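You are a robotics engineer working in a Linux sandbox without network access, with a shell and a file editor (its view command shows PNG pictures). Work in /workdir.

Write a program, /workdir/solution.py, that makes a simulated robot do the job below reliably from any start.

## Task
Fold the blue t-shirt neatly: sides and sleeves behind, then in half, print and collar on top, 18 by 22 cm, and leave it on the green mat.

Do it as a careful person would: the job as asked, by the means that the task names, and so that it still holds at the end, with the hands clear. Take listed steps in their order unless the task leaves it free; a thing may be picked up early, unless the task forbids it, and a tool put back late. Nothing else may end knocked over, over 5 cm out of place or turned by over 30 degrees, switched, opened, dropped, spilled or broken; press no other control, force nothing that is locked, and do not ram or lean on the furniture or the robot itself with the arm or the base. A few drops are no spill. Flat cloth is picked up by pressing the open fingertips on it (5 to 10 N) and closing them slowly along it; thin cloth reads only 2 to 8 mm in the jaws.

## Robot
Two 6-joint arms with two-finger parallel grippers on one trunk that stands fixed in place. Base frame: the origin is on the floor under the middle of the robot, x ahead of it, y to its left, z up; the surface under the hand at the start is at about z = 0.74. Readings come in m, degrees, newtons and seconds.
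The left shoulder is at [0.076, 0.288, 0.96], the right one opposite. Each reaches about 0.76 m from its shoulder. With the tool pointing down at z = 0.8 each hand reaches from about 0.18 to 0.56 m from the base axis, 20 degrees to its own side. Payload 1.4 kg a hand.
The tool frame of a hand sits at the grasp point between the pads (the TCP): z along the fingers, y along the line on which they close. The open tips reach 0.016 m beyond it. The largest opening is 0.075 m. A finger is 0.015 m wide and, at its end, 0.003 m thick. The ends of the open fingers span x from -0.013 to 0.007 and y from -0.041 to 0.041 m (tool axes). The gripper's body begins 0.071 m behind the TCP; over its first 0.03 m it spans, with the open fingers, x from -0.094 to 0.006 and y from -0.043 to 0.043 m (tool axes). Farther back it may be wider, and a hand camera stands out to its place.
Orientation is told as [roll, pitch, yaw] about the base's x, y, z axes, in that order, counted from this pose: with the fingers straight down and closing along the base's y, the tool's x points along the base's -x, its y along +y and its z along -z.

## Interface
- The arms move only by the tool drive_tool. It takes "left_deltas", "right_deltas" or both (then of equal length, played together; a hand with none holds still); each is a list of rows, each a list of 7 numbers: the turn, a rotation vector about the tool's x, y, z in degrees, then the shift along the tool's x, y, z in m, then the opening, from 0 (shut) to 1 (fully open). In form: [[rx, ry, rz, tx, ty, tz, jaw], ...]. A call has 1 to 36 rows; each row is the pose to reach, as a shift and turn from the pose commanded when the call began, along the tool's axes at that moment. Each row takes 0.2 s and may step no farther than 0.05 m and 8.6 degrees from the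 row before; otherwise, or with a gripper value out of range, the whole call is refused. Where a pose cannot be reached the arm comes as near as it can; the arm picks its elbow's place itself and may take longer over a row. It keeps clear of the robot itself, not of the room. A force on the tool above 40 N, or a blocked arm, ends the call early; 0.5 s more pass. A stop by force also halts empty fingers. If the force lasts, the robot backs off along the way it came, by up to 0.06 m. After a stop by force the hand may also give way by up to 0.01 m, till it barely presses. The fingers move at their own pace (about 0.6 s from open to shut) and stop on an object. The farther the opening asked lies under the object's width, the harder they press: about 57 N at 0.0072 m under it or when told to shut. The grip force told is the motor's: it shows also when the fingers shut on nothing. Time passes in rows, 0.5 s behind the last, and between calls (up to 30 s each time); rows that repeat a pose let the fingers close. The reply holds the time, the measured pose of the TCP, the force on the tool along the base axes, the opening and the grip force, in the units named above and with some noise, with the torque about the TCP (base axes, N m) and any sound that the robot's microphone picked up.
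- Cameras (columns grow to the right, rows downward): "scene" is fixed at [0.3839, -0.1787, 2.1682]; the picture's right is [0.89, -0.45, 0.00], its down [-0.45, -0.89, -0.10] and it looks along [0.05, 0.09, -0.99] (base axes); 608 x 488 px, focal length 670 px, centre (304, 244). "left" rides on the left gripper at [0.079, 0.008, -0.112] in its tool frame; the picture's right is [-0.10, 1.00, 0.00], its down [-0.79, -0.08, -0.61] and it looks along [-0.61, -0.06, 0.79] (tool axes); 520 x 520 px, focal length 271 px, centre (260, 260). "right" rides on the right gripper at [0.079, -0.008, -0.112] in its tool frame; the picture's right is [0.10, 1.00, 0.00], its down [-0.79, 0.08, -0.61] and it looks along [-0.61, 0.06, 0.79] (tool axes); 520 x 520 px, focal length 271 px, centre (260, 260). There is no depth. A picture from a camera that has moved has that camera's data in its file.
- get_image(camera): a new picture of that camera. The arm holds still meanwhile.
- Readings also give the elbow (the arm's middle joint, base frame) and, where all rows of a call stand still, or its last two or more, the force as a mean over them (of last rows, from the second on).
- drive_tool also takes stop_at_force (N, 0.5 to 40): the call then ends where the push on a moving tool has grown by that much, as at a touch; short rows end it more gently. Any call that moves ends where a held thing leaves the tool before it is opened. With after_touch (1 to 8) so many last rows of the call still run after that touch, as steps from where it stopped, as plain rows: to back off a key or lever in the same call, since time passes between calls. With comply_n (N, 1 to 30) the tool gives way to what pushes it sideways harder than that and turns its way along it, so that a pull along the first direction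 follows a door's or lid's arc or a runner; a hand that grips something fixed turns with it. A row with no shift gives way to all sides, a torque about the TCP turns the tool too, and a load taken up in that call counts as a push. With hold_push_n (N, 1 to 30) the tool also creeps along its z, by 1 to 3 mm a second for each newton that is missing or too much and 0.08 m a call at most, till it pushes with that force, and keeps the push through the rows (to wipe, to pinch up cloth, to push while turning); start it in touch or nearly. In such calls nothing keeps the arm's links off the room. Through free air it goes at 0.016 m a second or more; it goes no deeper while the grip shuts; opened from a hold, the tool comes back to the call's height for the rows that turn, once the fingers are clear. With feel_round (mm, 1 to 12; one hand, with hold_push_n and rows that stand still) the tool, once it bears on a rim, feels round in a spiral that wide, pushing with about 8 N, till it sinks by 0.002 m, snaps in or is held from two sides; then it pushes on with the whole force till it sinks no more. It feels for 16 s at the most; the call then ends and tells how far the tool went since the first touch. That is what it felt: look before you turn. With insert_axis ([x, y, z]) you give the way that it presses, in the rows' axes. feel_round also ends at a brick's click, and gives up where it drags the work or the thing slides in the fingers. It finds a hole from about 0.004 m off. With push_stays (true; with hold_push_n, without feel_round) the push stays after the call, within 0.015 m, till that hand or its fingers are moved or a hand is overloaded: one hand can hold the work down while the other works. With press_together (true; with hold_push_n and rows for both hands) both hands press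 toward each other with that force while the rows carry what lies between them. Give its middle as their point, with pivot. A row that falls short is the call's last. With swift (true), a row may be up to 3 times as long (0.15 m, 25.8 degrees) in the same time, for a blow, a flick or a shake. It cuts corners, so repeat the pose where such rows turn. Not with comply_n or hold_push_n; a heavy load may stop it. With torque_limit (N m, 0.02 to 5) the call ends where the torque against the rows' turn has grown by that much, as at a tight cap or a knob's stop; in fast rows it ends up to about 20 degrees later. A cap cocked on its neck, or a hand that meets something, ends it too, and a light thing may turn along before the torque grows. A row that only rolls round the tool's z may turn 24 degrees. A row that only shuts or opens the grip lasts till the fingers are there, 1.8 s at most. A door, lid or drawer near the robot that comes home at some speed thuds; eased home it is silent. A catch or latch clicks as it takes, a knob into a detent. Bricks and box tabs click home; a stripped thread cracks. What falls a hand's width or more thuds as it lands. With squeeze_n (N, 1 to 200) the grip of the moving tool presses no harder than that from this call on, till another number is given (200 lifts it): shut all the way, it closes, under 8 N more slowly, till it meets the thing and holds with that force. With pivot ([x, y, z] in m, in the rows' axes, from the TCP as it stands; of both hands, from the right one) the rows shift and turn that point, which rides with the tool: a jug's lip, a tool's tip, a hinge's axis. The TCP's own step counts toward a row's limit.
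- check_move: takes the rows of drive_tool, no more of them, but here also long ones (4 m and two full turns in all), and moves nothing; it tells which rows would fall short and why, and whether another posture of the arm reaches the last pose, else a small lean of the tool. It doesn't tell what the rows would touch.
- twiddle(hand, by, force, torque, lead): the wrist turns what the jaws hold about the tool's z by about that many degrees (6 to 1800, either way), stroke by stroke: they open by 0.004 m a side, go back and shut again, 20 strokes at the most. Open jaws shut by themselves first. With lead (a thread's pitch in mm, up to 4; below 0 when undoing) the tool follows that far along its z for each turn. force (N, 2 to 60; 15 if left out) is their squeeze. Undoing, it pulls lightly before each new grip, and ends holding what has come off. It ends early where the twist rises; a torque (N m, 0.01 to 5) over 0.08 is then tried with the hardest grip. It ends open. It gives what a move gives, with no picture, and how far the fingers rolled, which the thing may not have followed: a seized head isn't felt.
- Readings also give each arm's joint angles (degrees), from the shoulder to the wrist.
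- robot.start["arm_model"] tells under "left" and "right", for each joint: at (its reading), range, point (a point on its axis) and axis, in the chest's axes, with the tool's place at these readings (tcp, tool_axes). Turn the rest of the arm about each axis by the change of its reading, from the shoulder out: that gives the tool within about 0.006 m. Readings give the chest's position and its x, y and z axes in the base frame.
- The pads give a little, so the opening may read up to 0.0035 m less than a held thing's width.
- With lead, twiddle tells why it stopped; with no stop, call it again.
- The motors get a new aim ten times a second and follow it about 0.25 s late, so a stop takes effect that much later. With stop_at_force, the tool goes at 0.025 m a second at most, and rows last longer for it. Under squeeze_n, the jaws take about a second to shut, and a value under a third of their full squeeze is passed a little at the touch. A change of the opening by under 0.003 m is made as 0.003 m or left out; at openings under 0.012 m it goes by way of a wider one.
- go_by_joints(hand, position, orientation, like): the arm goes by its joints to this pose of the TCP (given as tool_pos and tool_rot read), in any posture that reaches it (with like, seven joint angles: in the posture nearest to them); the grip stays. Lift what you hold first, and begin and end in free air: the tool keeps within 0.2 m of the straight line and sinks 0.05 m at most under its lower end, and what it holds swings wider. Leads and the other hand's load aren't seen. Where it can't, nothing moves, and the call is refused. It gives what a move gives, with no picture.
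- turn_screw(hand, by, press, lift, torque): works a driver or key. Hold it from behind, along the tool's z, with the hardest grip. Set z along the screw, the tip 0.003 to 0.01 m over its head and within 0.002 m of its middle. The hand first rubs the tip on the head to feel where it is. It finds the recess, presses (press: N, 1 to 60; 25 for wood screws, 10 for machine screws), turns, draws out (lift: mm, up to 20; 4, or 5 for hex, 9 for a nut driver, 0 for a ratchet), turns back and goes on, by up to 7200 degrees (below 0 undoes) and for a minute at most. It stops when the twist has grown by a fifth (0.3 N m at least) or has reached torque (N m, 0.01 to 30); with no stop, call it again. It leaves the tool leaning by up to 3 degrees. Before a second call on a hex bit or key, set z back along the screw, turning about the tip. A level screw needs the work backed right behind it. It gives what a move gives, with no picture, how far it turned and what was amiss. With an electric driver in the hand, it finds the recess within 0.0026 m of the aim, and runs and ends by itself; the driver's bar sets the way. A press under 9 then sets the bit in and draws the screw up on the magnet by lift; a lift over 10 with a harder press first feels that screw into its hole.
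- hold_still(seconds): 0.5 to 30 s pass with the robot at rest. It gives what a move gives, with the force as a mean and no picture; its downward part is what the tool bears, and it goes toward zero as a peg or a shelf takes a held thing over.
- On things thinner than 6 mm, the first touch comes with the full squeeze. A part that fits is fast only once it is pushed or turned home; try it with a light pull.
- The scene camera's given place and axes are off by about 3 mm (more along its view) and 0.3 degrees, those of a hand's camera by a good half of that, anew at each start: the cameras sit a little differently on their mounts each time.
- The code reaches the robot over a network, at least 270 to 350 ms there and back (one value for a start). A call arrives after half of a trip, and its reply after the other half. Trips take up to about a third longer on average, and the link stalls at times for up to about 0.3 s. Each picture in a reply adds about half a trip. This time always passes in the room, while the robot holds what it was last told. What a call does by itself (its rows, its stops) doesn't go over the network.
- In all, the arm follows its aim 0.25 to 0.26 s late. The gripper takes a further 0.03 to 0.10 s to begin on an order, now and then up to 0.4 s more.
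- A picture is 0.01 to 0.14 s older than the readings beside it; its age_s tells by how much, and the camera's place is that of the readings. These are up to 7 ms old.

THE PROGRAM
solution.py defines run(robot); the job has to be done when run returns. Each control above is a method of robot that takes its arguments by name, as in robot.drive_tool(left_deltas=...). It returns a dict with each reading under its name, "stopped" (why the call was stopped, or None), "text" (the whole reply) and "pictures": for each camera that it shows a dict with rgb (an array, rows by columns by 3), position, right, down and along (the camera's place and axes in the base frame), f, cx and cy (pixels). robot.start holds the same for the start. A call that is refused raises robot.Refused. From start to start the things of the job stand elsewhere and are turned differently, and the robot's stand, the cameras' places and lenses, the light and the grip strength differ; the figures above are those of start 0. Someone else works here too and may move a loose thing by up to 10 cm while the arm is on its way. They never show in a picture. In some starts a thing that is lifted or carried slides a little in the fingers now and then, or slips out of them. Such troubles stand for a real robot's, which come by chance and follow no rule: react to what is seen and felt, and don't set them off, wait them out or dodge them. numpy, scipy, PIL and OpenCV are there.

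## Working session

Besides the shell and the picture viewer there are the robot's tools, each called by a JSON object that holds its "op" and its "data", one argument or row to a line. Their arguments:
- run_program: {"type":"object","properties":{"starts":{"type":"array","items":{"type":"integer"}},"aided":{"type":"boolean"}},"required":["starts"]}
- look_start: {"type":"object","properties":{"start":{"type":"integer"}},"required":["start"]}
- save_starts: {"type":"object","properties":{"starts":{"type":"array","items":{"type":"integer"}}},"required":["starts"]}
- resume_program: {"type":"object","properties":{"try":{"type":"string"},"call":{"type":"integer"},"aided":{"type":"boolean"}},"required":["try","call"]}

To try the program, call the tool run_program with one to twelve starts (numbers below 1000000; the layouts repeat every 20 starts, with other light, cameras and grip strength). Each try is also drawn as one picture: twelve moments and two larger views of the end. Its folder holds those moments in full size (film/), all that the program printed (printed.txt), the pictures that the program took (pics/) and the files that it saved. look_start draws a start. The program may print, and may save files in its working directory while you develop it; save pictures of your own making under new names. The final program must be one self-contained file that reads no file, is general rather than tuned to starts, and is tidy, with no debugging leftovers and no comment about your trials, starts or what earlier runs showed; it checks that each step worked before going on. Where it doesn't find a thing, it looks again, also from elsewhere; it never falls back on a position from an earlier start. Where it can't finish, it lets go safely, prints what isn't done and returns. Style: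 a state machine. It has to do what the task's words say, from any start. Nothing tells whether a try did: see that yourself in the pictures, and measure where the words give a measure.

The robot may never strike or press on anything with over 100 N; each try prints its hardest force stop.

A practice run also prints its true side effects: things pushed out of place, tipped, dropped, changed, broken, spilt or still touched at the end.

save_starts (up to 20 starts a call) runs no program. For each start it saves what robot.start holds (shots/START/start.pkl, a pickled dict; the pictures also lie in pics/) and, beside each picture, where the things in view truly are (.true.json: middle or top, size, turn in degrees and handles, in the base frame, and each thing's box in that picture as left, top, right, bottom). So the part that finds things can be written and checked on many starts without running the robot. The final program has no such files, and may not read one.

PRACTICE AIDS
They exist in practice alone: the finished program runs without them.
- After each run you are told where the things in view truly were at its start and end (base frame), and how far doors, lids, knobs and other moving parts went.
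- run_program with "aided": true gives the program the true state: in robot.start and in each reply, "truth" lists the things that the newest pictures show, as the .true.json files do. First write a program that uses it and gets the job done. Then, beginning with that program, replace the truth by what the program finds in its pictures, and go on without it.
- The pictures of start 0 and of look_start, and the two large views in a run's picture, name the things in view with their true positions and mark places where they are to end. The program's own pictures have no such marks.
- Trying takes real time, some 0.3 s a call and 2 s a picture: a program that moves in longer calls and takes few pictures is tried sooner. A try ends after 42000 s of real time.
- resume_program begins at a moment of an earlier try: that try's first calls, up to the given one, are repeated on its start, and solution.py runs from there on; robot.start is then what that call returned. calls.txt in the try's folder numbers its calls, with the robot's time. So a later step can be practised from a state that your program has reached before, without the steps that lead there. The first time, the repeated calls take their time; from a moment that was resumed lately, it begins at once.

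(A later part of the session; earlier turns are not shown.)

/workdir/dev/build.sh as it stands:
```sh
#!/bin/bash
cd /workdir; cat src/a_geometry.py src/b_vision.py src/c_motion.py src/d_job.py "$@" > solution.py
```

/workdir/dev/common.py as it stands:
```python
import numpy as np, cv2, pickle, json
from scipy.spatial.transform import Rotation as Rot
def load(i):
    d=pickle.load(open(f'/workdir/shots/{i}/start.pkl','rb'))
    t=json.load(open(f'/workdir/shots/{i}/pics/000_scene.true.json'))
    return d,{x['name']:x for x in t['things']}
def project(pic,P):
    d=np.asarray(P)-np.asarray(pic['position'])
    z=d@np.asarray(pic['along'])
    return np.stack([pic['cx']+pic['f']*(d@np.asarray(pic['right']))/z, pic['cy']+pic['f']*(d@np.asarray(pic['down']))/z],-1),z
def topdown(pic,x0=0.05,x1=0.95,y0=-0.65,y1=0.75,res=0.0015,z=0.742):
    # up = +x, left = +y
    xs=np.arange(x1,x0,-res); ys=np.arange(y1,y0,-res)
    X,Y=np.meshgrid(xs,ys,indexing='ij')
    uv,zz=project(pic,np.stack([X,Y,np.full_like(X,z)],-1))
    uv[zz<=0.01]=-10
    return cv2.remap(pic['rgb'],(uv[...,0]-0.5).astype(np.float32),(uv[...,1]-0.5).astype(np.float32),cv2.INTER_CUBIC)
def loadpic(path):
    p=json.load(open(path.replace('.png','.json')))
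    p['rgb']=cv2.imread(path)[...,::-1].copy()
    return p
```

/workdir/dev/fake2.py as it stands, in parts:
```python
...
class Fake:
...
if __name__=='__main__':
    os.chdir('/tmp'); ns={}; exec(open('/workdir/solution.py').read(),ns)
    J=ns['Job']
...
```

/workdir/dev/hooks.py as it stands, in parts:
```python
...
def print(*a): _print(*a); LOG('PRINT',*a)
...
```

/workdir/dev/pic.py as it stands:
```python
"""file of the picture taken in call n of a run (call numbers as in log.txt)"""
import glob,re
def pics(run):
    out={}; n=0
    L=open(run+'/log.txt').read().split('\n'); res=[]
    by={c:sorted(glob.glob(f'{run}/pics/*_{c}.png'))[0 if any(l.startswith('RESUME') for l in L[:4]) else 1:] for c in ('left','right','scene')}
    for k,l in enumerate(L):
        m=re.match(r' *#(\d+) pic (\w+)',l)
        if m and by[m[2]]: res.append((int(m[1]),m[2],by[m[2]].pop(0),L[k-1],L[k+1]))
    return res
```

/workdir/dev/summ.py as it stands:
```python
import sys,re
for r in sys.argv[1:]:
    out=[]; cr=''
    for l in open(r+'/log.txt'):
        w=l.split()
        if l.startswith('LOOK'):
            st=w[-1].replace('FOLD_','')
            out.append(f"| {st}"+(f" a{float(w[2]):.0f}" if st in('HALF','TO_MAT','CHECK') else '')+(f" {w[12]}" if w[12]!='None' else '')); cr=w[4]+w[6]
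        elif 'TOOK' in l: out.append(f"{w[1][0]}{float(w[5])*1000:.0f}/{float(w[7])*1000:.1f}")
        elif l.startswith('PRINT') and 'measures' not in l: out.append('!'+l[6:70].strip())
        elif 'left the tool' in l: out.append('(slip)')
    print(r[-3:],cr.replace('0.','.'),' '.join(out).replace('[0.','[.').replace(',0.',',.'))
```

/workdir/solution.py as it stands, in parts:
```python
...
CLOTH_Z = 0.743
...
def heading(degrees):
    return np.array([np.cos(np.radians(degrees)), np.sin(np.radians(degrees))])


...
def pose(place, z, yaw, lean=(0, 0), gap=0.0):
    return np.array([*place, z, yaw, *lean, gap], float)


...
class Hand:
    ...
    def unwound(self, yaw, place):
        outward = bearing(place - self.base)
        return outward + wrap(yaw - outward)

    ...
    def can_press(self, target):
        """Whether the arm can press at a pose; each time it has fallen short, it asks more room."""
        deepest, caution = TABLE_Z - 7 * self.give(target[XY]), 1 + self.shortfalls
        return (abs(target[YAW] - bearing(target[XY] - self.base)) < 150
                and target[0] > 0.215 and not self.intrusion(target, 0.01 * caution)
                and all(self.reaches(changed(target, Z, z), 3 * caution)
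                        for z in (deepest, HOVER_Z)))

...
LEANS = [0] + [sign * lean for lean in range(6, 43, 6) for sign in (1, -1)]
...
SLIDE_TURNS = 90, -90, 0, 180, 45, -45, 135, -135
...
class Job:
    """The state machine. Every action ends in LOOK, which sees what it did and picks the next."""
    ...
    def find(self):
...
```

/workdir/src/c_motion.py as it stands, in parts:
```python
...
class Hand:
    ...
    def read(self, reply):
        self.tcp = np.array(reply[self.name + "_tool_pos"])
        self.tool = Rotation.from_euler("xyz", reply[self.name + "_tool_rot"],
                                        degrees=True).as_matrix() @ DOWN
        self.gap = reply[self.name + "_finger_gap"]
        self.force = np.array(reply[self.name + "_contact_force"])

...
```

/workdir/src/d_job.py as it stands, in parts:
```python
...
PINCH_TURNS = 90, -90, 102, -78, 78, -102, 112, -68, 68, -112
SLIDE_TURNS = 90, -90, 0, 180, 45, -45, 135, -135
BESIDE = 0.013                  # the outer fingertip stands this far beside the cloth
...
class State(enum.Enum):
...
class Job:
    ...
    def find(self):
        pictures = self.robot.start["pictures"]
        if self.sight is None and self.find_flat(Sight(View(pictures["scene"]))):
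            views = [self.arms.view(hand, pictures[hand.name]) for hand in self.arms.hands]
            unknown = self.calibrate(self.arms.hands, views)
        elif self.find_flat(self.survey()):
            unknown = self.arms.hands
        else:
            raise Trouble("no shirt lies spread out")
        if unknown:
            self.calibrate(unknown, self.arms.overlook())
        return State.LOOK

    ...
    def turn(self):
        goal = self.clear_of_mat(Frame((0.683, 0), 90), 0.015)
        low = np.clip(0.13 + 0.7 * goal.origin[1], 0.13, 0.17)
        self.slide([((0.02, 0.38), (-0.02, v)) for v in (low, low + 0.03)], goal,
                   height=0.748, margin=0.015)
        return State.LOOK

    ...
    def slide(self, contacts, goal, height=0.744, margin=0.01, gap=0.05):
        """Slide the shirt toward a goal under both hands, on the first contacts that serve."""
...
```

```bash
cd /workdir && cat /tmp/f_0_*.txt /tmp/f_5_*.txt /tmp/f_10_*.txt /tmp/f_15_*.txt | awk '/^[0-9]/{p=($1==2||$1==17||$1==12||$1==5||$1==15||$1==13)} p' | cut -c1-160; python - <<'E'
import sys; sys.path.insert(0,'/workdir/dev')
from common import *
for i in range(20):
    d,t=load(i); m=t['green mat']; c=np.array(t['blue t-shirt']['own_corners'])[:,:2]; hem=(c[0]+c[1])/2
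    v=np.array(t['blue t-shirt']['neck'][:2])-hem
    print(i,hem.round(3),round(np.degrees(np.arctan2(v[1],v[0]))-90),m['top'][:2])
E
```

```text
2 [] T 216 cpu 14 SQUARE FOLD_NEAR DRAW_IN FOLD_FAR TURN TURN FOLD_HALF TO_MAT CHECK [] [True, True]
   S [ 52  37 -98   0   0] [ 58  32 -98   0   0] [41 11 82  3 18] [47  6 82  3 24]
   T left [ 26  37 -98   3   0]
   T right [30  3 82  3  0]
   S [46 37 82  0  0] [25 34 92  0  0] [ 42   6 -53  -4   5] [ 26   3 -43   0   0]
   T left [53 32 92 -3  0]
   T right [ 45   0 -76  -5   6]
   S [ 31  36 -88   0   0] [ 29  27 -35   0   0] [28 14 47 12 13] [ 44  11 100  -5  30]
   S [  29   21 -125    0    0] [ 30   7 -90   0   0] [45  5 55 10 15] [52  3 90  0 36]
   T left [  28   11 -100    0  -28]
   T right [ 27  -2 100   0  28]
   T right [55 -2 22 17 21]
5 [] T 196 cpu 10 SQUARE FOLD_NEAR DRAW_IN FOLD_FAR TURN FOLD_HALF TO_MAT CHECK [] [True, True]
   S [51 43 10  0  0] [58 37  3 12  1] [49 15 55 17 25] [53 10 48 20 22]
   T left [ 26  36 -87   3   0]
   T right [37  4 93  3  0]
   S [46 40 93  0  0] [25 34 92  0  0] [47  9 48 12 13] [26  3 47  0  0]
   T left [53 32 92 -3  0]
   T right [ 45   0 104  -3   0]
   S [ 31  36 -88   0   0] [30  7  0  0  0] [28 14  2  0  0] [52  3 90  0 24]
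   T left [  28   11 -100    0  -28]
   T right [ 27  -2 100   0  28]
   T right [55 -2  0 12 14]
12 [] T 192 cpu 11 SQUARE FOLD_NEAR DRAW_IN FOLD_FAR TURN FOLD_HALF TO_MAT CHECK [] [True, True]
   S [54 38 84  0  0] [58 33 84  0  0] [44 12 39 19 15] [48  7 39 19 15]
   T left [26 37 84  3 -6]
   T right [31  3 84  3  0]
   S [46 37 84  0  0] [25 29 92  0  0] [43  6 84  2 18] [26 -2 92  0  0]
   T left [53 27 92 -3  0]
   T right [ 45  -5 -76  -3   0]
   S [ 31  31 -43   0   0] [30  2 45  0  0] [ 28   6 -43   0   0] [55 -2 45 21 21]
   T left [  28    6 -100    0  -28]
   T right [ 28  -7 100   0  28]
   T right [56 -7  0 18 14]
13 [] T 194 cpu 9 SQUARE FOLD_NEAR DRAW_IN FOLD_FAR TURN FOLD_HALF TO_MAT CHECK [] [True, True]
   S [ 51  43 -42   0   0] [ 58  38 -42  13 -12] [46 16 48 20 22] [52 11 48 24 27]
   T left [ 26  37 -88   3   0]
   T right [36  5 92  3  0]
   S [46 40 93  0  0] [25 34 92  0  0] [47  9 48 16 18] [26  3 47  0  0]
   T left [ 53  32 104  -3   0]
   T right [ 45  -1 -76  -3   0]
   S [ 31  36 -43   0   0] [30  7 45  0  0] [28 14  2  0  0] [52  3 90  0 30]
   T left [  28   10 -100   -1  -28]
   T right [ 28  -2 100   0  28]
   T right [55 -2  0 18 14]
15 [] T 176 cpu 10 FOLD_NEAR DRAW_IN FOLD_FAR TURN FOLD_HALF TO_MAT CHECK [] [True, True]
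   T left [27 51 71  3 -1]
   T right [25 17 93  2 17]
   S [46 48 71  0  0] [25 34 92  0  0] [37 18 71  6 17] [26  3 92  0  0]
   T left [53 32 92 -3  0]
   T right [ 45   0 104  -3   0]
   S [ 31  36 -43   0   0] [30  7 45  0  0] [28 14  2 -6  0] [52  3 90  0 18]
   T left [  28   11 -100    0  -28]
   T right [ 28  -3 100   0  28]
   T right [55 -2  0 12 14]
17 [] T 218 cpu 15 SQUARE FOLD_NEAR DRAW_IN FOLD_FAR TURN TURN FOLD_HALF TO_MAT CHECK [] [True, True]
   S [ 50  44 -97   0   0] [ 58  39 -97   0   0] [40 18 38 24 18] [47 13 38 29 22]
   T left [26 43 83  3  0]
   T right [31 10 95  3  0]
   S [46 43 83  0  0] [25 34 92  0  0] [42 12 83  3 24] [26  3 92  0  0]
   T left [53 32 92 -3  0]
   T right [ 45   0 -76  -5   6]
   S [ 31  36 -88   0   0] [ 29  27 -35   0   0] [28 14 47 12 13] [ 44  11 100  -5  30]
   S [ 29  21 -35   0   0] [30  7  0  0  0] [45  5 55 10 15] [52  3 90  0 36]
   T left [  28   11 -100    0  -28]
   T right [ 28  -2 100   0  28]
   T right [55 -2  0 24 14]
0 [ 0.432 -0.01 ] -15 [0.55, -0.302]
1 [ 0.51  -0.006] 2 [0.55, -0.302]
2 [0.391 0.052] -8 [0.5, -0.202]
3 [ 0.426 -0.015] -16 [0.55, -0.252]
4 [ 0.438 -0.088] -8 [0.55, -0.302]
5 [0.49 0.09] 11 [0.5, -0.202]
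6 [0.452 0.041] -7 [0.55, -0.202]
7 [ 0.52  -0.046] 8 [0.55, -0.302]
8 [0.445 0.096] -16 [0.55, -0.202]
9 [ 0.464 -0.063] -4 [0.55, -0.302]
10 [0.512 0.058] 7 [0.55, -0.202]
11 [ 0.554 -0.039] 9 [0.55, -0.302]
12 [0.428 0.057] -6 [0.5, -0.252]
13 [0.447 0.096] 3 [0.5, -0.202]
14 [0.432 0.022] -1 [0.5, -0.202]
15 [0.39 0.12] -18 [0.5, -0.202]
16 [ 0.482 -0.082] 5 [0.55, -0.352]
17 [0.379 0.122] -7 [0.5, -0.202]
18 [0.376 0.047] -18 [0.5, -0.202]
19 [ 0.44 -0.13] 0 [0.55, -0.352]
```

```bash
cd /workdir && python - <<'E'
p='src/d_job.py'; s=open(p).read()
s=s.replace('SLIDE_TURNS = 90, -90, 0, 180, 45, -45, 135, -135','SLIDE_TURNS = 90, -90, 0, 180, 45, -45, 135, -135, 22, -22, 68, -68, 112, -112')
s=s.replace('for v in (low, low + 0.03)], goal,','for v in (low, 0.13, 0.17)], goal,')
open(p,'w').write(s)
E
dev/build.sh dev/devlog.py dev/hooks.py && (for g in "0 1 2 3 4 5 6 7 8 9" "10 11 12 13 14 15 16 17 18 19"; do V=1 python dev/fake3.py $g > /tmp/f_${g%% *}.txt 2>&1 & done; wait); cat /tmp/f_0.txt /tmp/f_10.txt | grep -v '^   T' | cut -c1-140
```

```text
0 [] T 170 cpu 6 FOLD_NEAR DRAW_IN FOLD_FAR TURN FOLD_HALF TO_MAT CHECK [] [True, True]
   S [49 35 75  0  0] [25 28 92  0  0] [ 40   5 -60   0   0] [ 26  -3 -43   0   0]
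   S [ 31  30 -88   0   0] [30  2  0  0  0] [ 28   5 -43   0   0] [55 -2 45 17 17]
1 [] T 167 cpu 6 FOLD_NEAR DRAW_IN FOLD_FAR TURN FOLD_HALF TO_MAT CHECK [] [True, True]
   S [46 35 91  0  0] [25 28 92  0  0] [ 47   4 -44   9  -8] [ 26  -3 -43   0   0]
   S [ 32  30 -88   0   0] [30  2  0  0  0] [ 28   5 -20   0   0] [55 -2 68  9 22]
2 [] T 194 cpu 8 SQUARE FOLD_NEAR DRAW_IN FOLD_FAR TURN FOLD_HALF TO_MAT CHECK [] [True, True]
   S [ 52  37 -98   0   0] [ 58  32 -98   0   0] [ 41  11 -76  -7  29] [ 47   6 -76  -4  17]
   S [46 37 82  0  0] [25 34 92  0  0] [ 42   6 -53  -4   5] [ 26   3 -43   0   0]
   S [ 31  36 -88   0   0] [30  7  0  0  0] [ 28  11 -20   0   0] [55  3 68 13 33]
3 [] T 176 cpu 5 FOLD_NEAR DRAW_IN FOLD_FAR TURN FOLD_HALF TO_MAT CHECK [] [True, True]
   S [48 34 74  0  0] [25 29 92  0  0] [40  4 74  0  0] [26 -2 92  0  0]
   S [ 31  31 -88   0   0] [30  2  0  0  0] [ 28   6 -20   0   0] [55 -2 68  9 22]
4 [] T 171 cpu 4 FOLD_NEAR DRAW_IN FOLD_FAR TURN FOLD_HALF TO_MAT CHECK [] [True, True]
   S [45 27 82  0  0] [25 28 92  0  0] [40 -3 82  0  0] [26 -3 92  0  0]
   S [ 31  30 -43   0   0] [30  2 45  0  0] [ 28   5 -43   0   0] [55 -2 45 17 17]
5 [] T 195 cpu 5 SQUARE FOLD_NEAR DRAW_IN FOLD_FAR TURN FOLD_HALF TO_MAT CHECK [] [True, True]
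   S [ 51  43 122   0   0] [ 58  37 115   0   0] [49 15 55 17 25] [53 10 48 20 22]
   S [46 40 93  0  0] [25 34 92  0  0] [47  9 48 12 13] [26  3 47  0  0]
   S [ 31  36 -43   0   0] [30  7 45  0  0] [ 28  14 -20   0   0] [52  3 68  7 17]
6 [] T 173 cpu 4 FOLD_NEAR DRAW_IN FOLD_FAR TURN FOLD_HALF TO_MAT CHECK [] [True, True]
   S [45 40 83  0  0] [25 34 92  0  0] [42 10 83  2 18] [26  3 92  0  0]
   S [ 32  36 -43   0   0] [30  7 45  0  0] [ 28  14 -20   0   0] [52  3 68  9 22]
7 [] T 170 cpu 4 FOLD_NEAR DRAW_IN FOLD_FAR TURN FOLD_HALF TO_MAT CHECK [] [True, True]
   S [43 30 98  0  0] [25 28 92  0  0] [ 47   0 -37   0   0] [ 26  -3 -43   0   0]
   S [ 31  30 -43   0   0] [30  2 45  0  0] [ 28   5 -43   0   0] [55 -2 45 17 17]
8 [] T 175 cpu 4 FOLD_NEAR DRAW_IN FOLD_FAR TURN FOLD_HALF TO_MAT CHECK [] [True, True]
   S [ 51  45 -62   0   0] [ 25  34 -43   0   0] [42 16 73  7 23] [26  3 92  0  0]
   S [ 32  36 -43   0   0] [30  7 45  0  0] [ 28  14 -20   0   0] [52  3 68  9 22]
9 [] T 171 cpu 4 FOLD_NEAR DRAW_IN FOLD_FAR TURN FOLD_HALF TO_MAT CHECK [] [True, True]
   S [45 30 86  0  0] [25 28 92  0  0] [42 -1 86  0  0] [26 -3 92  0  0]
   S [ 31  30 -43   0   0] [30  2 45  0  0] [ 28   5 -43   0   0] [55 -2 45 17 17]
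10 [] T 172 cpu 5 FOLD_NEAR DRAW_IN FOLD_FAR TURN FOLD_HALF TO_MAT CHECK [] [True, True]
   S [43 41 97  0  0] [25 34 92  0  0] [46 10 52 15 19] [26  3 47  0  0]
   S [ 31  36 -43   0   0] [30  7 45  0  0] [ 28  14 -20   0   0] [52  3 68  9 22]
11 [] T 174 cpu 6 FOLD_NEAR DRAW_IN FOLD_FAR TURN FOLD_HALF TO_MAT CHECK [] [True, True]
   S [46 31 99  0  0] [25 28 92  0  0] [51  0 99 -3 18] [26 -3 92  0  0]
   S [ 31  30 -88   0   0] [30  2  0  0  0] [ 28   5 -20   0   0] [55 -2 68  9 22]
12 [] T 193 cpu 7 SQUARE FOLD_NEAR DRAW_IN FOLD_FAR TURN FOLD_HALF TO_MAT CHECK [] [True, True]
   S [54 38 84  0  0] [58 33 84  0  0] [44 12 39 19 15] [48  7 39 19 15]
   S [46 37 84  0  0] [25 29 92  0  0] [43  6 84  2 18] [26 -2 92  0  0]
   S [ 31  31 -88   0   0] [30  2  0  0  0] [ 28   6 -20   0   0] [55 -2 68 11 28]
13 [] T 194 cpu 6 SQUARE FOLD_NEAR DRAW_IN FOLD_FAR TURN FOLD_HALF TO_MAT CHECK [] [True, True]
   S [ 51  43 115   0   0] [ 58  38 115   7 -16] [46 16 48 20 22] [52 11 48 24 27]
   S [46 40 93  0  0] [25 34 92  0  0] [47  9 71  8 23] [26  3 70  0  0]
   S [ 31  36 -43   0   0] [30  7 45  0  0] [ 28  14 -20   0   0] [52  3 68  9 22]
14 [] T 193 cpu 5 SQUARE FOLD_NEAR DRAW_IN FOLD_FAR TURN FOLD_HALF TO_MAT CHECK [] [True, True]
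   S [52 35 89  0  0] [58 31 89  0  0] [44  8 44 13 13] [51  4 44 13 13]
   S [46 34 89  0  0] [25 34 92  0  0] [45  3 89  0  6] [26  3 92  0  0]
   S [ 31  36 -88   0   0] [30  7  0  0  0] [28 14  2  0  0] [52  3 90  0 24]
15 [] T 176 cpu 4 FOLD_NEAR DRAW_IN FOLD_FAR TURN FOLD_HALF TO_MAT CHECK [] [True, True]
   S [46 48 71  0  0] [25 34 92  0  0] [37 18 71  6 17] [26  3 92  0  0]
   S [ 31  36 -43   0   0] [30  7 45  0  0] [ 28  14 -20   0   0] [52  3 68  7 17]
16 [] T 191 cpu 5 SQUARE FOLD_NEAR DRAW_IN FOLD_FAR TURN FOLD_HALF TO_MAT CHECK [] [True, True]
   S [  53   25 -107    0    0] [  58   25 -109    2    6] [ 48  -2 -85  -1   6] [ 53  -2 -87  -1  12]
   S [46 28 93  0  0] [25 28 92  0  0] [ 47  -3 -42   0   0] [ 26  -3 -43   0   0]
   S [ 32  30 -43   0   0] [30  2 45  0  0] [ 28   5 -43   0   0] [55 -2 45 17 17]
17 [] T 196 cpu 5 SQUARE FOLD_NEAR DRAW_IN FOLD_FAR TURN FOLD_HALF TO_MAT CHECK [] [True, True]
   S [ 50  44 -97   0   0] [ 58  39 -97   0   0] [40 18 38 24 18] [47 13 38 29 22]
   S [46 43 83  0  0] [25 34 92  0  0] [42 12 83  3 24] [26  3 92  0  0]
   S [ 31  36 -43   0   0] [30  7 45  0  0] [ 28  14 -20   0   0] [52  3 68 11 28]
18 [] T 169 cpu 4 FOLD_NEAR DRAW_IN FOLD_FAR TURN FOLD_HALF TO_MAT CHECK [] [True, True]
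   S [44 40 72  0  0] [25 34 92  0  0] [ 35  11 -40   0   0] [ 26   3 -20  -6   2]
   S [ 31  36 -20   0   0] [30  7 68  0  0] [ 28  14 -43   0   0] [52  3 45 17 17]
19 [] T 197 cpu 5 SQUARE FOLD_NEAR DRAW_IN FOLD_FAR TURN FOLD_HALF TO_MAT CHECK [] [True, True]
   S [  53   20 -113    0    0] [  58   25 -113    0    0] [ 45  -7 -69   0   0] [ 51  -2 -69   0   0]
   S [46 28 89  0  0] [25 28 92  0  0] [45 -3 89  0  0] [26 -3 92  0  0]
   S [ 31  30 -88   0   0] [30  2  0  0  0] [ 28   5 -20   0   0] [55 -2 68  9 22]
```

```bash
cd /workdir && python - <<'E'
p='src/d_job.py'; s=open(p).read()
old=s[s.index("        low = np.clip(0.13"):s.index("        return State.LOOK", s.index("        low = np.clip(0.13"))]
new='''        low = np.clip(0.13 + 0.7 * goal.origin[1], 0.13, 0.17)
        lower = (-0.02, low), (-0.005, low), (-0.02, 0.13), (-0.02, 0.17)
        self.slide([((0.02, 0.38), contact) for contact in lower], goal, height=0.748, margin=0.015)
'''
s=s.replace(old,new)
open(p,'w').write(s)
E
dev/build.sh dev/devlog.py dev/hooks.py && V=1 python dev/fake3.py 2 17 | cut -c1-140; awk 'length>100' src/*.py
```

```text
2 [] T 194 cpu 6 SQUARE FOLD_NEAR DRAW_IN FOLD_FAR TURN FOLD_HALF TO_MAT CHECK [] [True, True]
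   S [ 52  37 -98   0   0] [ 58  32 -98   0   0] [ 41  11 -76  -7  29] [ 47   6 -76  -4  17]
   T left [ 26  37 -98   3   0]
   T right [30  3 82  3  0]
   S [46 37 82  0  0] [25 34 92  0  0] [ 42   6 -53  -4   5] [ 26   3 -43   0   0]
   T left [53 32 92 -3  0]
   T right [ 45   0 -76  -5   6]
   S [ 31  36 -88   0   0] [30  7  0  0  0] [ 28  11 -20   0   0] [55  3 68 13 33]
   T left [  28   11 -100    0  -28]
   T right [ 28  -2 100   0  28]
   T right [55 -2 22 17 21]
17 [] T 196 cpu 5 SQUARE FOLD_NEAR DRAW_IN FOLD_FAR TURN FOLD_HALF TO_MAT CHECK [] [True, True]
   S [ 50  44 -97   0   0] [ 58  39 -97   0   0] [40 18 38 24 18] [47 13 38 29 22]
   T left [26 43 83  3  0]
   T right [31 10 95  3  0]
   S [46 43 83  0  0] [25 34 92  0  0] [42 12 83  3 24] [26  3 92  0  0]
   T left [53 32 92 -3  0]
   T right [ 45   0 -76  -5   6]
   S [ 31  36 -43   0   0] [30  7 45  0  0] [ 28  14 -20   0   0] [52  3 68 11 28]
   T left [  28   11 -100    0  -28]
   T right [ 28  -2 100   0  28]
   T right [55 -2  0 24 14]
```

```bash
cd /workdir && cat > /tmp/dbg.py <<'E'
import sys,os,numpy as np
sys.path.insert(0,'/workdir/dev')
from common import load
from fake2 import Fake
os.chdir('/tmp'); ns={}; exec(open('/workdir/solution.py').read(),ns); globals().update({k:v for k,v in ns.items() if k[0]!='_' and k!='print'})
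ns['LOG']=lambda *a:None
for i in (2,17,5):
    f=Fake(i); j=Job(f); j.find(); h=j.right; print(i,np.degrees(h.wrist_error).round(1))
    for place,ang in (((0.28,0.14),2),((0.295,0.14),2),((0.52,0.03),90),((0.52,0.045),90)):
        out=[]
        for t in SLIDE_TURNS:
            y=h.unwound(ang+t,np.array(place))
            ok=[l for l in LEANS if h.can_press(pose(place,CLOTH_Z,y,l*heading(y),0.05))]
            out.append(f"{t}:{ok[0] if ok else '-'}")
        print('  ',place,' '.join(out))
E
python /tmp/dbg.py
```

```text
2 [-4.2 -0.4  4.7]
   (0.28, 0.14) 90:12 -90:- 0:- 180:- 45:12 -45:0 135:0 -135:- 22:- -22:0 68:12 -68:- 112:6 -112:-
   (0.295, 0.14) 90:12 -90:- 0:- 180:- 45:12 -45:0 135:6 -135:- 22:12 -22:- 68:12 -68:- 112:12 -112:-
   (0.52, 0.03) 90:- -90:30 0:36 180:- 45:- -45:24 135:- -135:- 22:- -22:30 68:- -68:30 112:- -112:-
   (0.52, 0.045) 90:- -90:36 0:36 180:- 45:- -45:30 135:- -135:- 22:- -22:30 68:- -68:30 112:- -112:-
17 [-4.2  0.4  3.3]
   (0.28, 0.14) 90:12 -90:- 0:- 180:- 45:12 -45:0 135:6 -135:- 22:- -22:0 68:12 -68:- 112:6 -112:-
   (0.295, 0.14) 90:12 -90:- 0:- 180:- 45:12 -45:0 135:6 -135:- 22:12 -22:- 68:12 -68:- 112:12 -112:-
   (0.52, 0.03) 90:- -90:30 0:36 180:- 45:- -45:24 135:- -135:- 22:- -22:30 68:- -68:30 112:- -112:-
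   (0.52, 0.045) 90:- -90:36 0:36 180:- 45:- -45:30 135:- -135:- 22:- -22:30 68:- -68:30 112:- -112:-
5 [4.  0.5 1. ]
   (0.28, 0.14) 90:0 -90:- 0:-6 180:- 45:0 -45:0 135:6 -135:- 22:0 -22:0 68:0 -68:- 112:0 -112:-
   (0.295, 0.14) 90:0 -90:- 0:0 180:- 45:6 -45:0 135:0 -135:- 22:0 -22:0 68:6 -68:- 112:0 -112:-
   (0.52, 0.03) 90:- -90:18 0:24 180:- 45:- -45:18 135:- -135:- 22:- -22:18 68:- -68:18 112:- -112:24
   (0.52, 0.045) 90:- -90:24 0:24 180:- 45:- -45:18 135:- -135:- 22:- -22:24 68:- -68:24 112:- -112:30
```

```bash
cd /workdir && python - <<'E'
p='src/d_job.py'; s=open(p).read()
old=s[s.index("        low = np.clip(0.13"):s.index("        return State.LOOK", s.index("        low = np.clip(0.13"))]
new='''        low = np.clip(0.13 + 0.7 * goal.origin[1], 0.13, 0.17)
        self.slide([((0.02, 0.38), (-0.02, v)) for v in (low, 0.13, 0.17)], goal,
                   height=0.748, margin=0.015)
'''
s=s.replace(old,new)
open(p,'w').write(s)
E
dev/build.sh dev/devlog.py dev/hooks.py && python dev/fake3.py 2 | cut -c1-140; awk 'length>100' src/*.py
```

```text
2 [] T 194 cpu 5 SQUARE FOLD_NEAR DRAW_IN FOLD_FAR TURN FOLD_HALF TO_MAT CHECK [] [True, True]
```

{"op": "run_program", "data": {
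  "starts": [202,205,212,213,215,217,210,214,218,219,208,216]
}}

```text
start 202: the program ran to its end; ended at 213 s after 94 calls; force stops 0; side effects: none; picture: runs/019_start202/film.png
truly, at the start (base frame, m): green mat top [0.5, -0.202, 0.743], turned -90.0 degrees; blue t-shirt middle [0.424, 0.281, 0.742], its own corners (two of the hem, then the upper outer ends) [[0.556, 0.028, 0.742], [0.226, 0.076, 0.742], [0.19, 0.431, 0.743], [0.69, 0.359, 0.743]], the middle of its top edge [0.453, 0.482, 0.742], 100% lying open
truly, at the end (base frame, m): green mat top [0.5, -0.202, 0.743], turned -90.0 degrees; blue t-shirt middle [0.498, -0.217, 0.756], its own corners (two of the hem, then the upper outer ends) [[0.599, -0.19, 0.753], [0.616, -0.227, 0.756], [0.485, -0.149, 0.763], [0.519, -0.257, 0.752]], the middle of its top edge [0.593, -0.201, 0.757], 25% lying open
The folded shirt lies on the mat and measures 17.9 by 22.4 cm.

start 205: the program ran to its end; ended at 212 s after 94 calls; force stops 0; side effects: none; picture: runs/019_start205/film.png
truly, at the start (base frame, m): green mat top [0.5, -0.202, 0.743], turned -90.0 degrees; blue t-shirt middle [0.447, 0.318, 0.742], its own corners (two of the hem, then the upper outer ends) [[0.653, 0.121, 0.742], [0.326, 0.06, 0.742], [0.178, 0.384, 0.743], [0.674, 0.477, 0.743]], the middle of its top edge [0.41, 0.517, 0.742], 100% lying open
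truly, at the end (base frame, m): green mat top [0.5, -0.202, 0.743], turned -90.0 degrees; blue t-shirt middle [0.498, -0.18, 0.756], its own corners (two of the hem, then the upper outer ends) [[0.598, -0.158, 0.757], [0.599, -0.211, 0.756], [0.514, -0.122, 0.759], [0.517, -0.225, 0.754]], the middle of its top edge [0.602, -0.183, 0.751], 25% lying open
The folded shirt lies on the mat and measures 19.2 by 21.4 cm.

start 212: the program ran to its end; ended at 225 s after 103 calls; force stops 0; side effects: none; picture: runs/019_start212/film.png
truly, at the start (base frame, m): green mat top [0.5, -0.252, 0.743], turned -90.0 degrees; blue t-shirt middle [0.451, 0.288, 0.742], its own corners (two of the hem, then the upper outer ends) [[0.593, 0.041, 0.742], [0.262, 0.074, 0.742], [0.211, 0.427, 0.743], [0.713, 0.377, 0.743]], the middle of its top edge [0.471, 0.49, 0.742], 100% lying open
truly, at the end (base frame, m): green mat top [0.5, -0.252, 0.743], turned -90.0 degrees; blue t-shirt middle [0.503, -0.257, 0.755], its own corners (two of the hem, then the upper outer ends) [[0.603, -0.238, 0.752], [0.605, -0.277, 0.757], [0.517, -0.193, 0.762], [0.525, -0.279, 0.75]], the middle of its top edge [0.603, -0.253, 0.752], 26% lying open
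The folded shirt lies on the mat and measures 19.5 by 21.2 cm.

start 213: the program ran to its end; ended at 219 s after 92 calls; force stops 0; side effects: none; picture: runs/019_start213/film.png
truly, at the start (base frame, m): green mat top [0.5, -0.202, 0.743], turned -90.0 degrees; blue t-shirt middle [0.437, 0.328, 0.742], its own corners (two of the hem, then the upper outer ends) [[0.613, 0.104, 0.742], [0.281, 0.089, 0.742], [0.18, 0.432, 0.743], [0.684, 0.453, 0.743]], the middle of its top edge [0.428, 0.531, 0.742], 100% lying open
truly, at the end (base frame, m): green mat top [0.5, -0.202, 0.743], turned -90.0 degrees; blue t-shirt middle [0.5, -0.205, 0.757], its own corners (two of the hem, then the upper outer ends) [[0.592, -0.131, 0.769], [0.615, -0.197, 0.759], [0.502, -0.144, 0.771], [0.505, -0.234, 0.752]], the middle of its top edge [0.584, -0.175, 0.753], 24% lying open
The folded shirt lies on the mat and measures 17.2 by 22.1 cm.

start 215: the program ran to its end; ended at 267 s after 113 calls; force stops 0; side effects: none; picture: runs/019_start215/film.png
truly, at the start (base frame, m): green mat top [0.5, -0.202, 0.743], turned -90.0 degrees; blue t-shirt middle [0.463, 0.34, 0.742], its own corners (two of the hem, then the upper outer ends) [[0.548, 0.068, 0.742], [0.232, 0.172, 0.742], [0.26, 0.528, 0.743], [0.739, 0.369, 0.743]], the middle of its top edge [0.527, 0.532, 0.742], 100% lying open
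truly, at the end (base frame, m): green mat top [0.5, -0.202, 0.743], turned -90.0 degrees; blue t-shirt middle [0.501, -0.181, 0.754], its own corners (two of the hem, then the upper outer ends) [[0.609, -0.146, 0.754], [0.616, -0.22, 0.755], [0.498, -0.117, 0.759], [0.525, -0.239, 0.752]], the middle of its top edge [0.601, -0.175, 0.749], 28% lying open
While trying to lay the folded shirt on the mat: the fingers did not get hold of the cloth. Looking again.
The folded shirt lies on the mat and measures 20.3 by 21.3 cm.

start 217: the program ran to its end; ended at 220 s after 95 calls; force stops 0; side effects: none; picture: runs/019_start217/film.png
truly, at the start (base frame, m): green mat top [0.5, -0.202, 0.743], turned -90.0 degrees; blue t-shirt middle [0.409, 0.351, 0.742], its own corners (two of the hem, then the upper outer ends) [[0.544, 0.1, 0.742], [0.214, 0.143, 0.742], [0.173, 0.497, 0.743], [0.674, 0.432, 0.743]], the middle of its top edge [0.435, 0.552, 0.742], 100% lying open
truly, at the end (base frame, m): green mat top [0.5, -0.202, 0.743], turned -90.0 degrees; blue t-shirt middle [0.496, -0.209, 0.755], its own corners (two of the hem, then the upper outer ends) [[0.593, -0.174, 0.752], [0.608, -0.224, 0.757], [0.493, -0.141, 0.767], [0.523, -0.259, 0.753]], the middle of its top edge [0.596, -0.203, 0.749], 27% lying open
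The folded shirt lies on the mat and measures 19.5 by 21.8 cm.

start 210: the program ran to its end; ended at 187 s after 85 calls; force stops 0; side effects: none; picture: runs/019_start210/film.png
truly, at the start (base frame, m): green mat top [0.55, -0.202, 0.743], turned -90.0 degrees; blue t-shirt middle [0.484, 0.288, 0.742], its own corners (two of the hem, then the upper outer ends) [[0.677, 0.078, 0.742], [0.346, 0.038, 0.742], [0.22, 0.372, 0.743], [0.721, 0.432, 0.743]], the middle of its top edge [0.46, 0.489, 0.742], 100% lying open
truly, at the end (base frame, m): green mat top [0.55, -0.202, 0.743], turned -90.0 degrees; blue t-shirt middle [0.558, -0.2, 0.755], its own corners (two of the hem, then the upper outer ends) [[0.654, -0.198, 0.758], [0.665, -0.231, 0.755], [0.564, -0.141, 0.758], [0.575, -0.238, 0.752]], the middle of its top edge [0.643, -0.216, 0.749], 26% lying open
The folded shirt lies on the mat and measures 19.4 by 21.2 cm.

start 214: the program ran to its end; ended at 213 s after 92 calls; force stops 0; side effects: none; picture: runs/019_start214/film.png
truly, at the start (base frame, m): green mat top [0.5, -0.202, 0.743], turned -90.0 degrees; blue t-shirt middle [0.435, 0.254, 0.742], its own corners (two of the hem, then the upper outer ends) [[0.599, 0.02, 0.742], [0.266, 0.025, 0.742], [0.184, 0.372, 0.743], [0.689, 0.366, 0.743]], the middle of its top edge [0.438, 0.457, 0.742], 100% lying open
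truly, at the end (base frame, m): green mat top [0.5, -0.202, 0.743], turned -90.0 degrees; blue t-shirt middle [0.498, -0.205, 0.756], its own corners (two of the hem, then the upper outer ends) [[0.598, -0.199, 0.758], [0.607, -0.22, 0.754], [0.5, -0.139, 0.762], [0.529, -0.266, 0.756]], the middle of its top edge [0.594, -0.199, 0.761], 25% lying open
The folded shirt lies on the mat and measures 18.8 by 21.6 cm.

start 218: the program ran to its end; ended at 181 s after 83 calls; force stops 0; side effects: none; picture: runs/019_start218/film.png
truly, at the start (base frame, m): green mat top [0.5, -0.202, 0.743], turned -90.0 degrees; blue t-shirt middle [0.446, 0.268, 0.742], its own corners (two of the hem, then the upper outer ends) [[0.535, -0.003, 0.742], [0.217, 0.097, 0.742], [0.24, 0.454, 0.743], [0.721, 0.301, 0.743]], the middle of its top edge [0.507, 0.461, 0.742], 100% lying open
truly, at the end (base frame, m): green mat top [0.5, -0.202, 0.743], turned -90.0 degrees; blue t-shirt middle [0.499, -0.201, 0.757], its own corners (two of the hem, then the upper outer ends) [[0.598, -0.193, 0.753], [0.59, -0.223, 0.756], [0.506, -0.144, 0.758], [0.492, -0.231, 0.753]], the middle of its top edge [0.606, -0.198, 0.754], 25% lying open
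The folded shirt lies on the mat and measures 19.5 by 21.2 cm.

start 219: the program ran to its end; ended at 221 s after 92 calls; force stops 0; side effects: none; picture: runs/019_start219/film.png
truly, at the start (base frame, m): green mat top [0.55, -0.352, 0.743], turned -90.0 degrees; blue t-shirt middle [0.442, 0.102, 0.742], its own corners (two of the hem, then the upper outer ends) [[0.607, -0.131, 0.742], [0.274, -0.128, 0.742], [0.191, 0.219, 0.743], [0.695, 0.215, 0.743]], the middle of its top edge [0.444, 0.305, 0.742], 100% lying open
truly, at the end (base frame, m): green mat top [0.55, -0.352, 0.743], turned -90.0 degrees; blue t-shirt middle [0.549, -0.353, 0.755], its own corners (two of the hem, then the upper outer ends) [[0.655, -0.331, 0.758], [0.657, -0.37, 0.754], [0.558, -0.29, 0.76], [0.574, -0.404, 0.753]], the middle of its top edge [0.65, -0.356, 0.752], 27% lying open
The folded shirt lies on the mat and measures 19.5 by 21.6 cm.

start 208: the program ran to its end; ended at 194 s after 83 calls; force stops 0; side effects: none; picture: runs/019_start208/film.png
truly, at the start (base frame, m): green mat top [0.55, -0.202, 0.743], turned -90.0 degrees; blue t-shirt middle [0.511, 0.318, 0.742], its own corners (two of the hem, then the upper outer ends) [[0.605, 0.049, 0.742], [0.285, 0.143, 0.742], [0.301, 0.5, 0.743], [0.785, 0.356, 0.743]], the middle of its top edge [0.568, 0.512, 0.742], 100% lying open
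truly, at the end (base frame, m): green mat top [0.55, -0.202, 0.743], turned -90.0 degrees; blue t-shirt middle [0.57, -0.2, 0.755], its own corners (two of the hem, then the upper outer ends) [[0.663, -0.195, 0.752], [0.661, -0.226, 0.758], [0.594, -0.132, 0.761], [0.597, -0.253, 0.752]], the middle of its top edge [0.673, -0.229, 0.758], 25% lying open
The folded shirt lies on the mat and measures 18.9 by 22.2 cm.

start 216: the program ran to its end; ended at 218 s after 90 calls; force stops 0; side effects: none; picture: runs/019_start216/film.png
truly, at the start (base frame, m): green mat top [0.55, -0.352, 0.743], turned -90.0 degrees; blue t-shirt middle [0.46, 0.148, 0.742], its own corners (two of the hem, then the upper outer ends) [[0.647, -0.068, 0.742], [0.316, -0.098, 0.742], [0.199, 0.239, 0.743], [0.701, 0.285, 0.743]], the middle of its top edge [0.442, 0.35, 0.742], 100% lying open
truly, at the end (base frame, m): green mat top [0.55, -0.352, 0.743], turned -90.0 degrees; blue t-shirt middle [0.549, -0.367, 0.755], its own corners (two of the hem, then the upper outer ends) [[0.65, -0.334, 0.758], [0.652, -0.375, 0.754], [0.561, -0.299, 0.759], [0.576, -0.419, 0.753]], the middle of its top edge [0.65, -0.357, 0.755], 25% lying open
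The folded shirt lies on the mat and measures 18.9 by 21.5 cm.
```

```bash
cd /workdir && cp -r src /tmp/src_019 && python dev/summ.py runs/019* && python dev/stages.py /tmp/s.png CHECK 1 330 4 runs/019*
```

```text
202 [.089,.083][.078,.092] | SQUARE | NEAR l21/2.1 r21/2.3 | DRAW_IN | FAR l21/2.1 r26/2.3 | TURN | HALF a92 l31/4.4 r28/2.8 | TO_MAT a90 [.182,.218] r43/6.4 | CHECK a102 [.179,.224]
205 [.089,.088][.088,.09] | SQUARE | NEAR l23/1.8 r22/2.5 | DRAW_IN | FAR l21/2.2 r22/2.2 | TURN | HALF a83 l32/2.9 r35/4.7 | TO_MAT a82 [.191,.213] r30/4.7 | CHECK a90 [.192,.214]
208 [.09,.082][.084,.092] | NEAR l21/1.9 r25/2.3 | DRAW_IN | FAR l22/1.5 r29/2.7 | TURN | HALF a96 l33/3.4 r32/3.4 | TO_MAT a96 [.182,.222] r35/4.2 | CHECK a84 [.189,.222]
210 [.087,.078][.09,.107] | NEAR l22/2.0 r25/2.6 | DRAW_IN | FAR l24/2.0 r20/2.0 | TURN | HALF a89 l34/3.6 r36/3.6 | TO_MAT a85 [.195,.216] r38/4.6 | CHECK a86 [.194,.212]
212 [.084,.086][.093,.099] | SQUARE | NEAR l22/2.0 r19/0.8 r25/2.4 | DRAW_IN | FAR l25/2.4 r24/2.0 | TURN | HALF a91 l32/3.2 r34/5.6 | TO_MAT a92 [.193,.209] r32/4.4 | CHECK a95 [.195,.212]
213 [.077,.095][.088,.083] | SQUARE | NEAR l22/2.1 r20/1.6 | DRAW_IN | FAR l17/2.5 r27/2.2 | TURN | HALF a95 l30/2.5 r28/3.0 | TO_MAT a91 [.18,.217] r42/7.0 | CHECK a108 [.172,.221]
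214 [.093,.088][.074,.09] | SQUARE | NEAR l22/1.9 r22/2.2 | DRAW_IN | FAR l21/2.6 r21/2.2 | TURN | HALF a90 l32/2.2 r30/2.6 | TO_MAT a90 [.178,.212] r34/7.0 | CHECK a94 [.188,.216]
215 [.097,.082][.097,.082] | SQUARE | NEAR l21/1.9 r30/2.6 | DRAW_IN | FAR l21/2.0 r27/2.2 | TURN | TURN | HALF a89 l31/3.1 r32/4.3 | TO_MAT a90 [.196,.208] r34/3.6 !While trying to lay the folded shirt on the mat: the fingers did | TO_MAT a90 [.198,.208] r33/4.3 | CHECK a94 [.203,.213]
216 [.079,.085][.095,.092] | SQUARE | NEAR l23/1.5 r25/2.3 | DRAW_IN | FAR l19/1.9 r21/1.9 | TURN | HALF a92 l34/3.0 r33/3.8 | TO_MAT a98 [.181,.213] r35/5.3 | CHECK a98 [.189,.215]
217 [.085,.081][.097,.095] | SQUARE | NEAR l23/2.2 r27/2.3 | DRAW_IN | FAR l20/2.0 r29/2.2 | TURN | HALF a97 l33/2.9 r29/2.5 | TO_MAT a96 [.189,.216] r35/7.2 | CHECK a98 [.195,.218]
218 [.085,.096][.085,.091] | NEAR l20/1.9 r24/2.4 | DRAW_IN | FAR l17/1.9 r26/2.9 | TURN | HALF a94 l33/3.1 r33/3.1 | TO_MAT a98 [.195,.213] r34/6.7 | CHECK a96 [.195,.212]
219 [.083,.083][.09,.098] | SQUARE | NEAR l22/1.8 r27/2.4 | DRAW_IN | FAR l18/2.0 r23/2.5 | TURN | HALF a91 l32/3.4 r32/2.9 | TO_MAT a90 [.182,.212] r34/5.5 | CHECK a92 [.195,.216]
```

View /tmp/s.png

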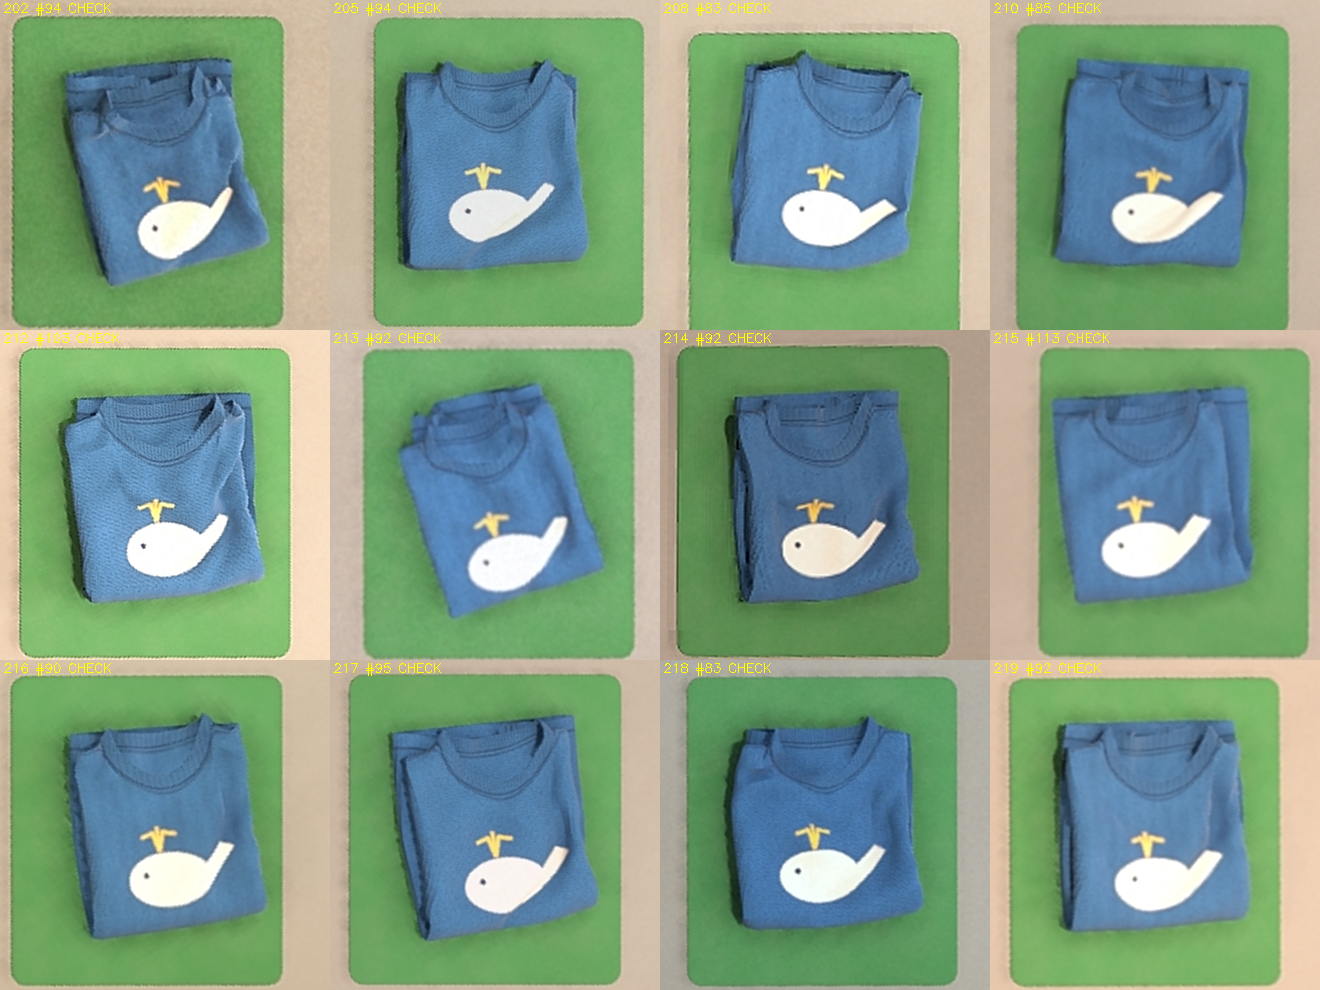

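```bash
cd /workdir && python dev/stages.py /tmp/s.png FOLD_HALF 3 300 2 runs/019_start202 runs/019_start213 runs/019_start215 runs/019_start212 runs/019_start210 runs/019_start219 runs/019_start214 runs/019_start218
```

```text
(no output)
```

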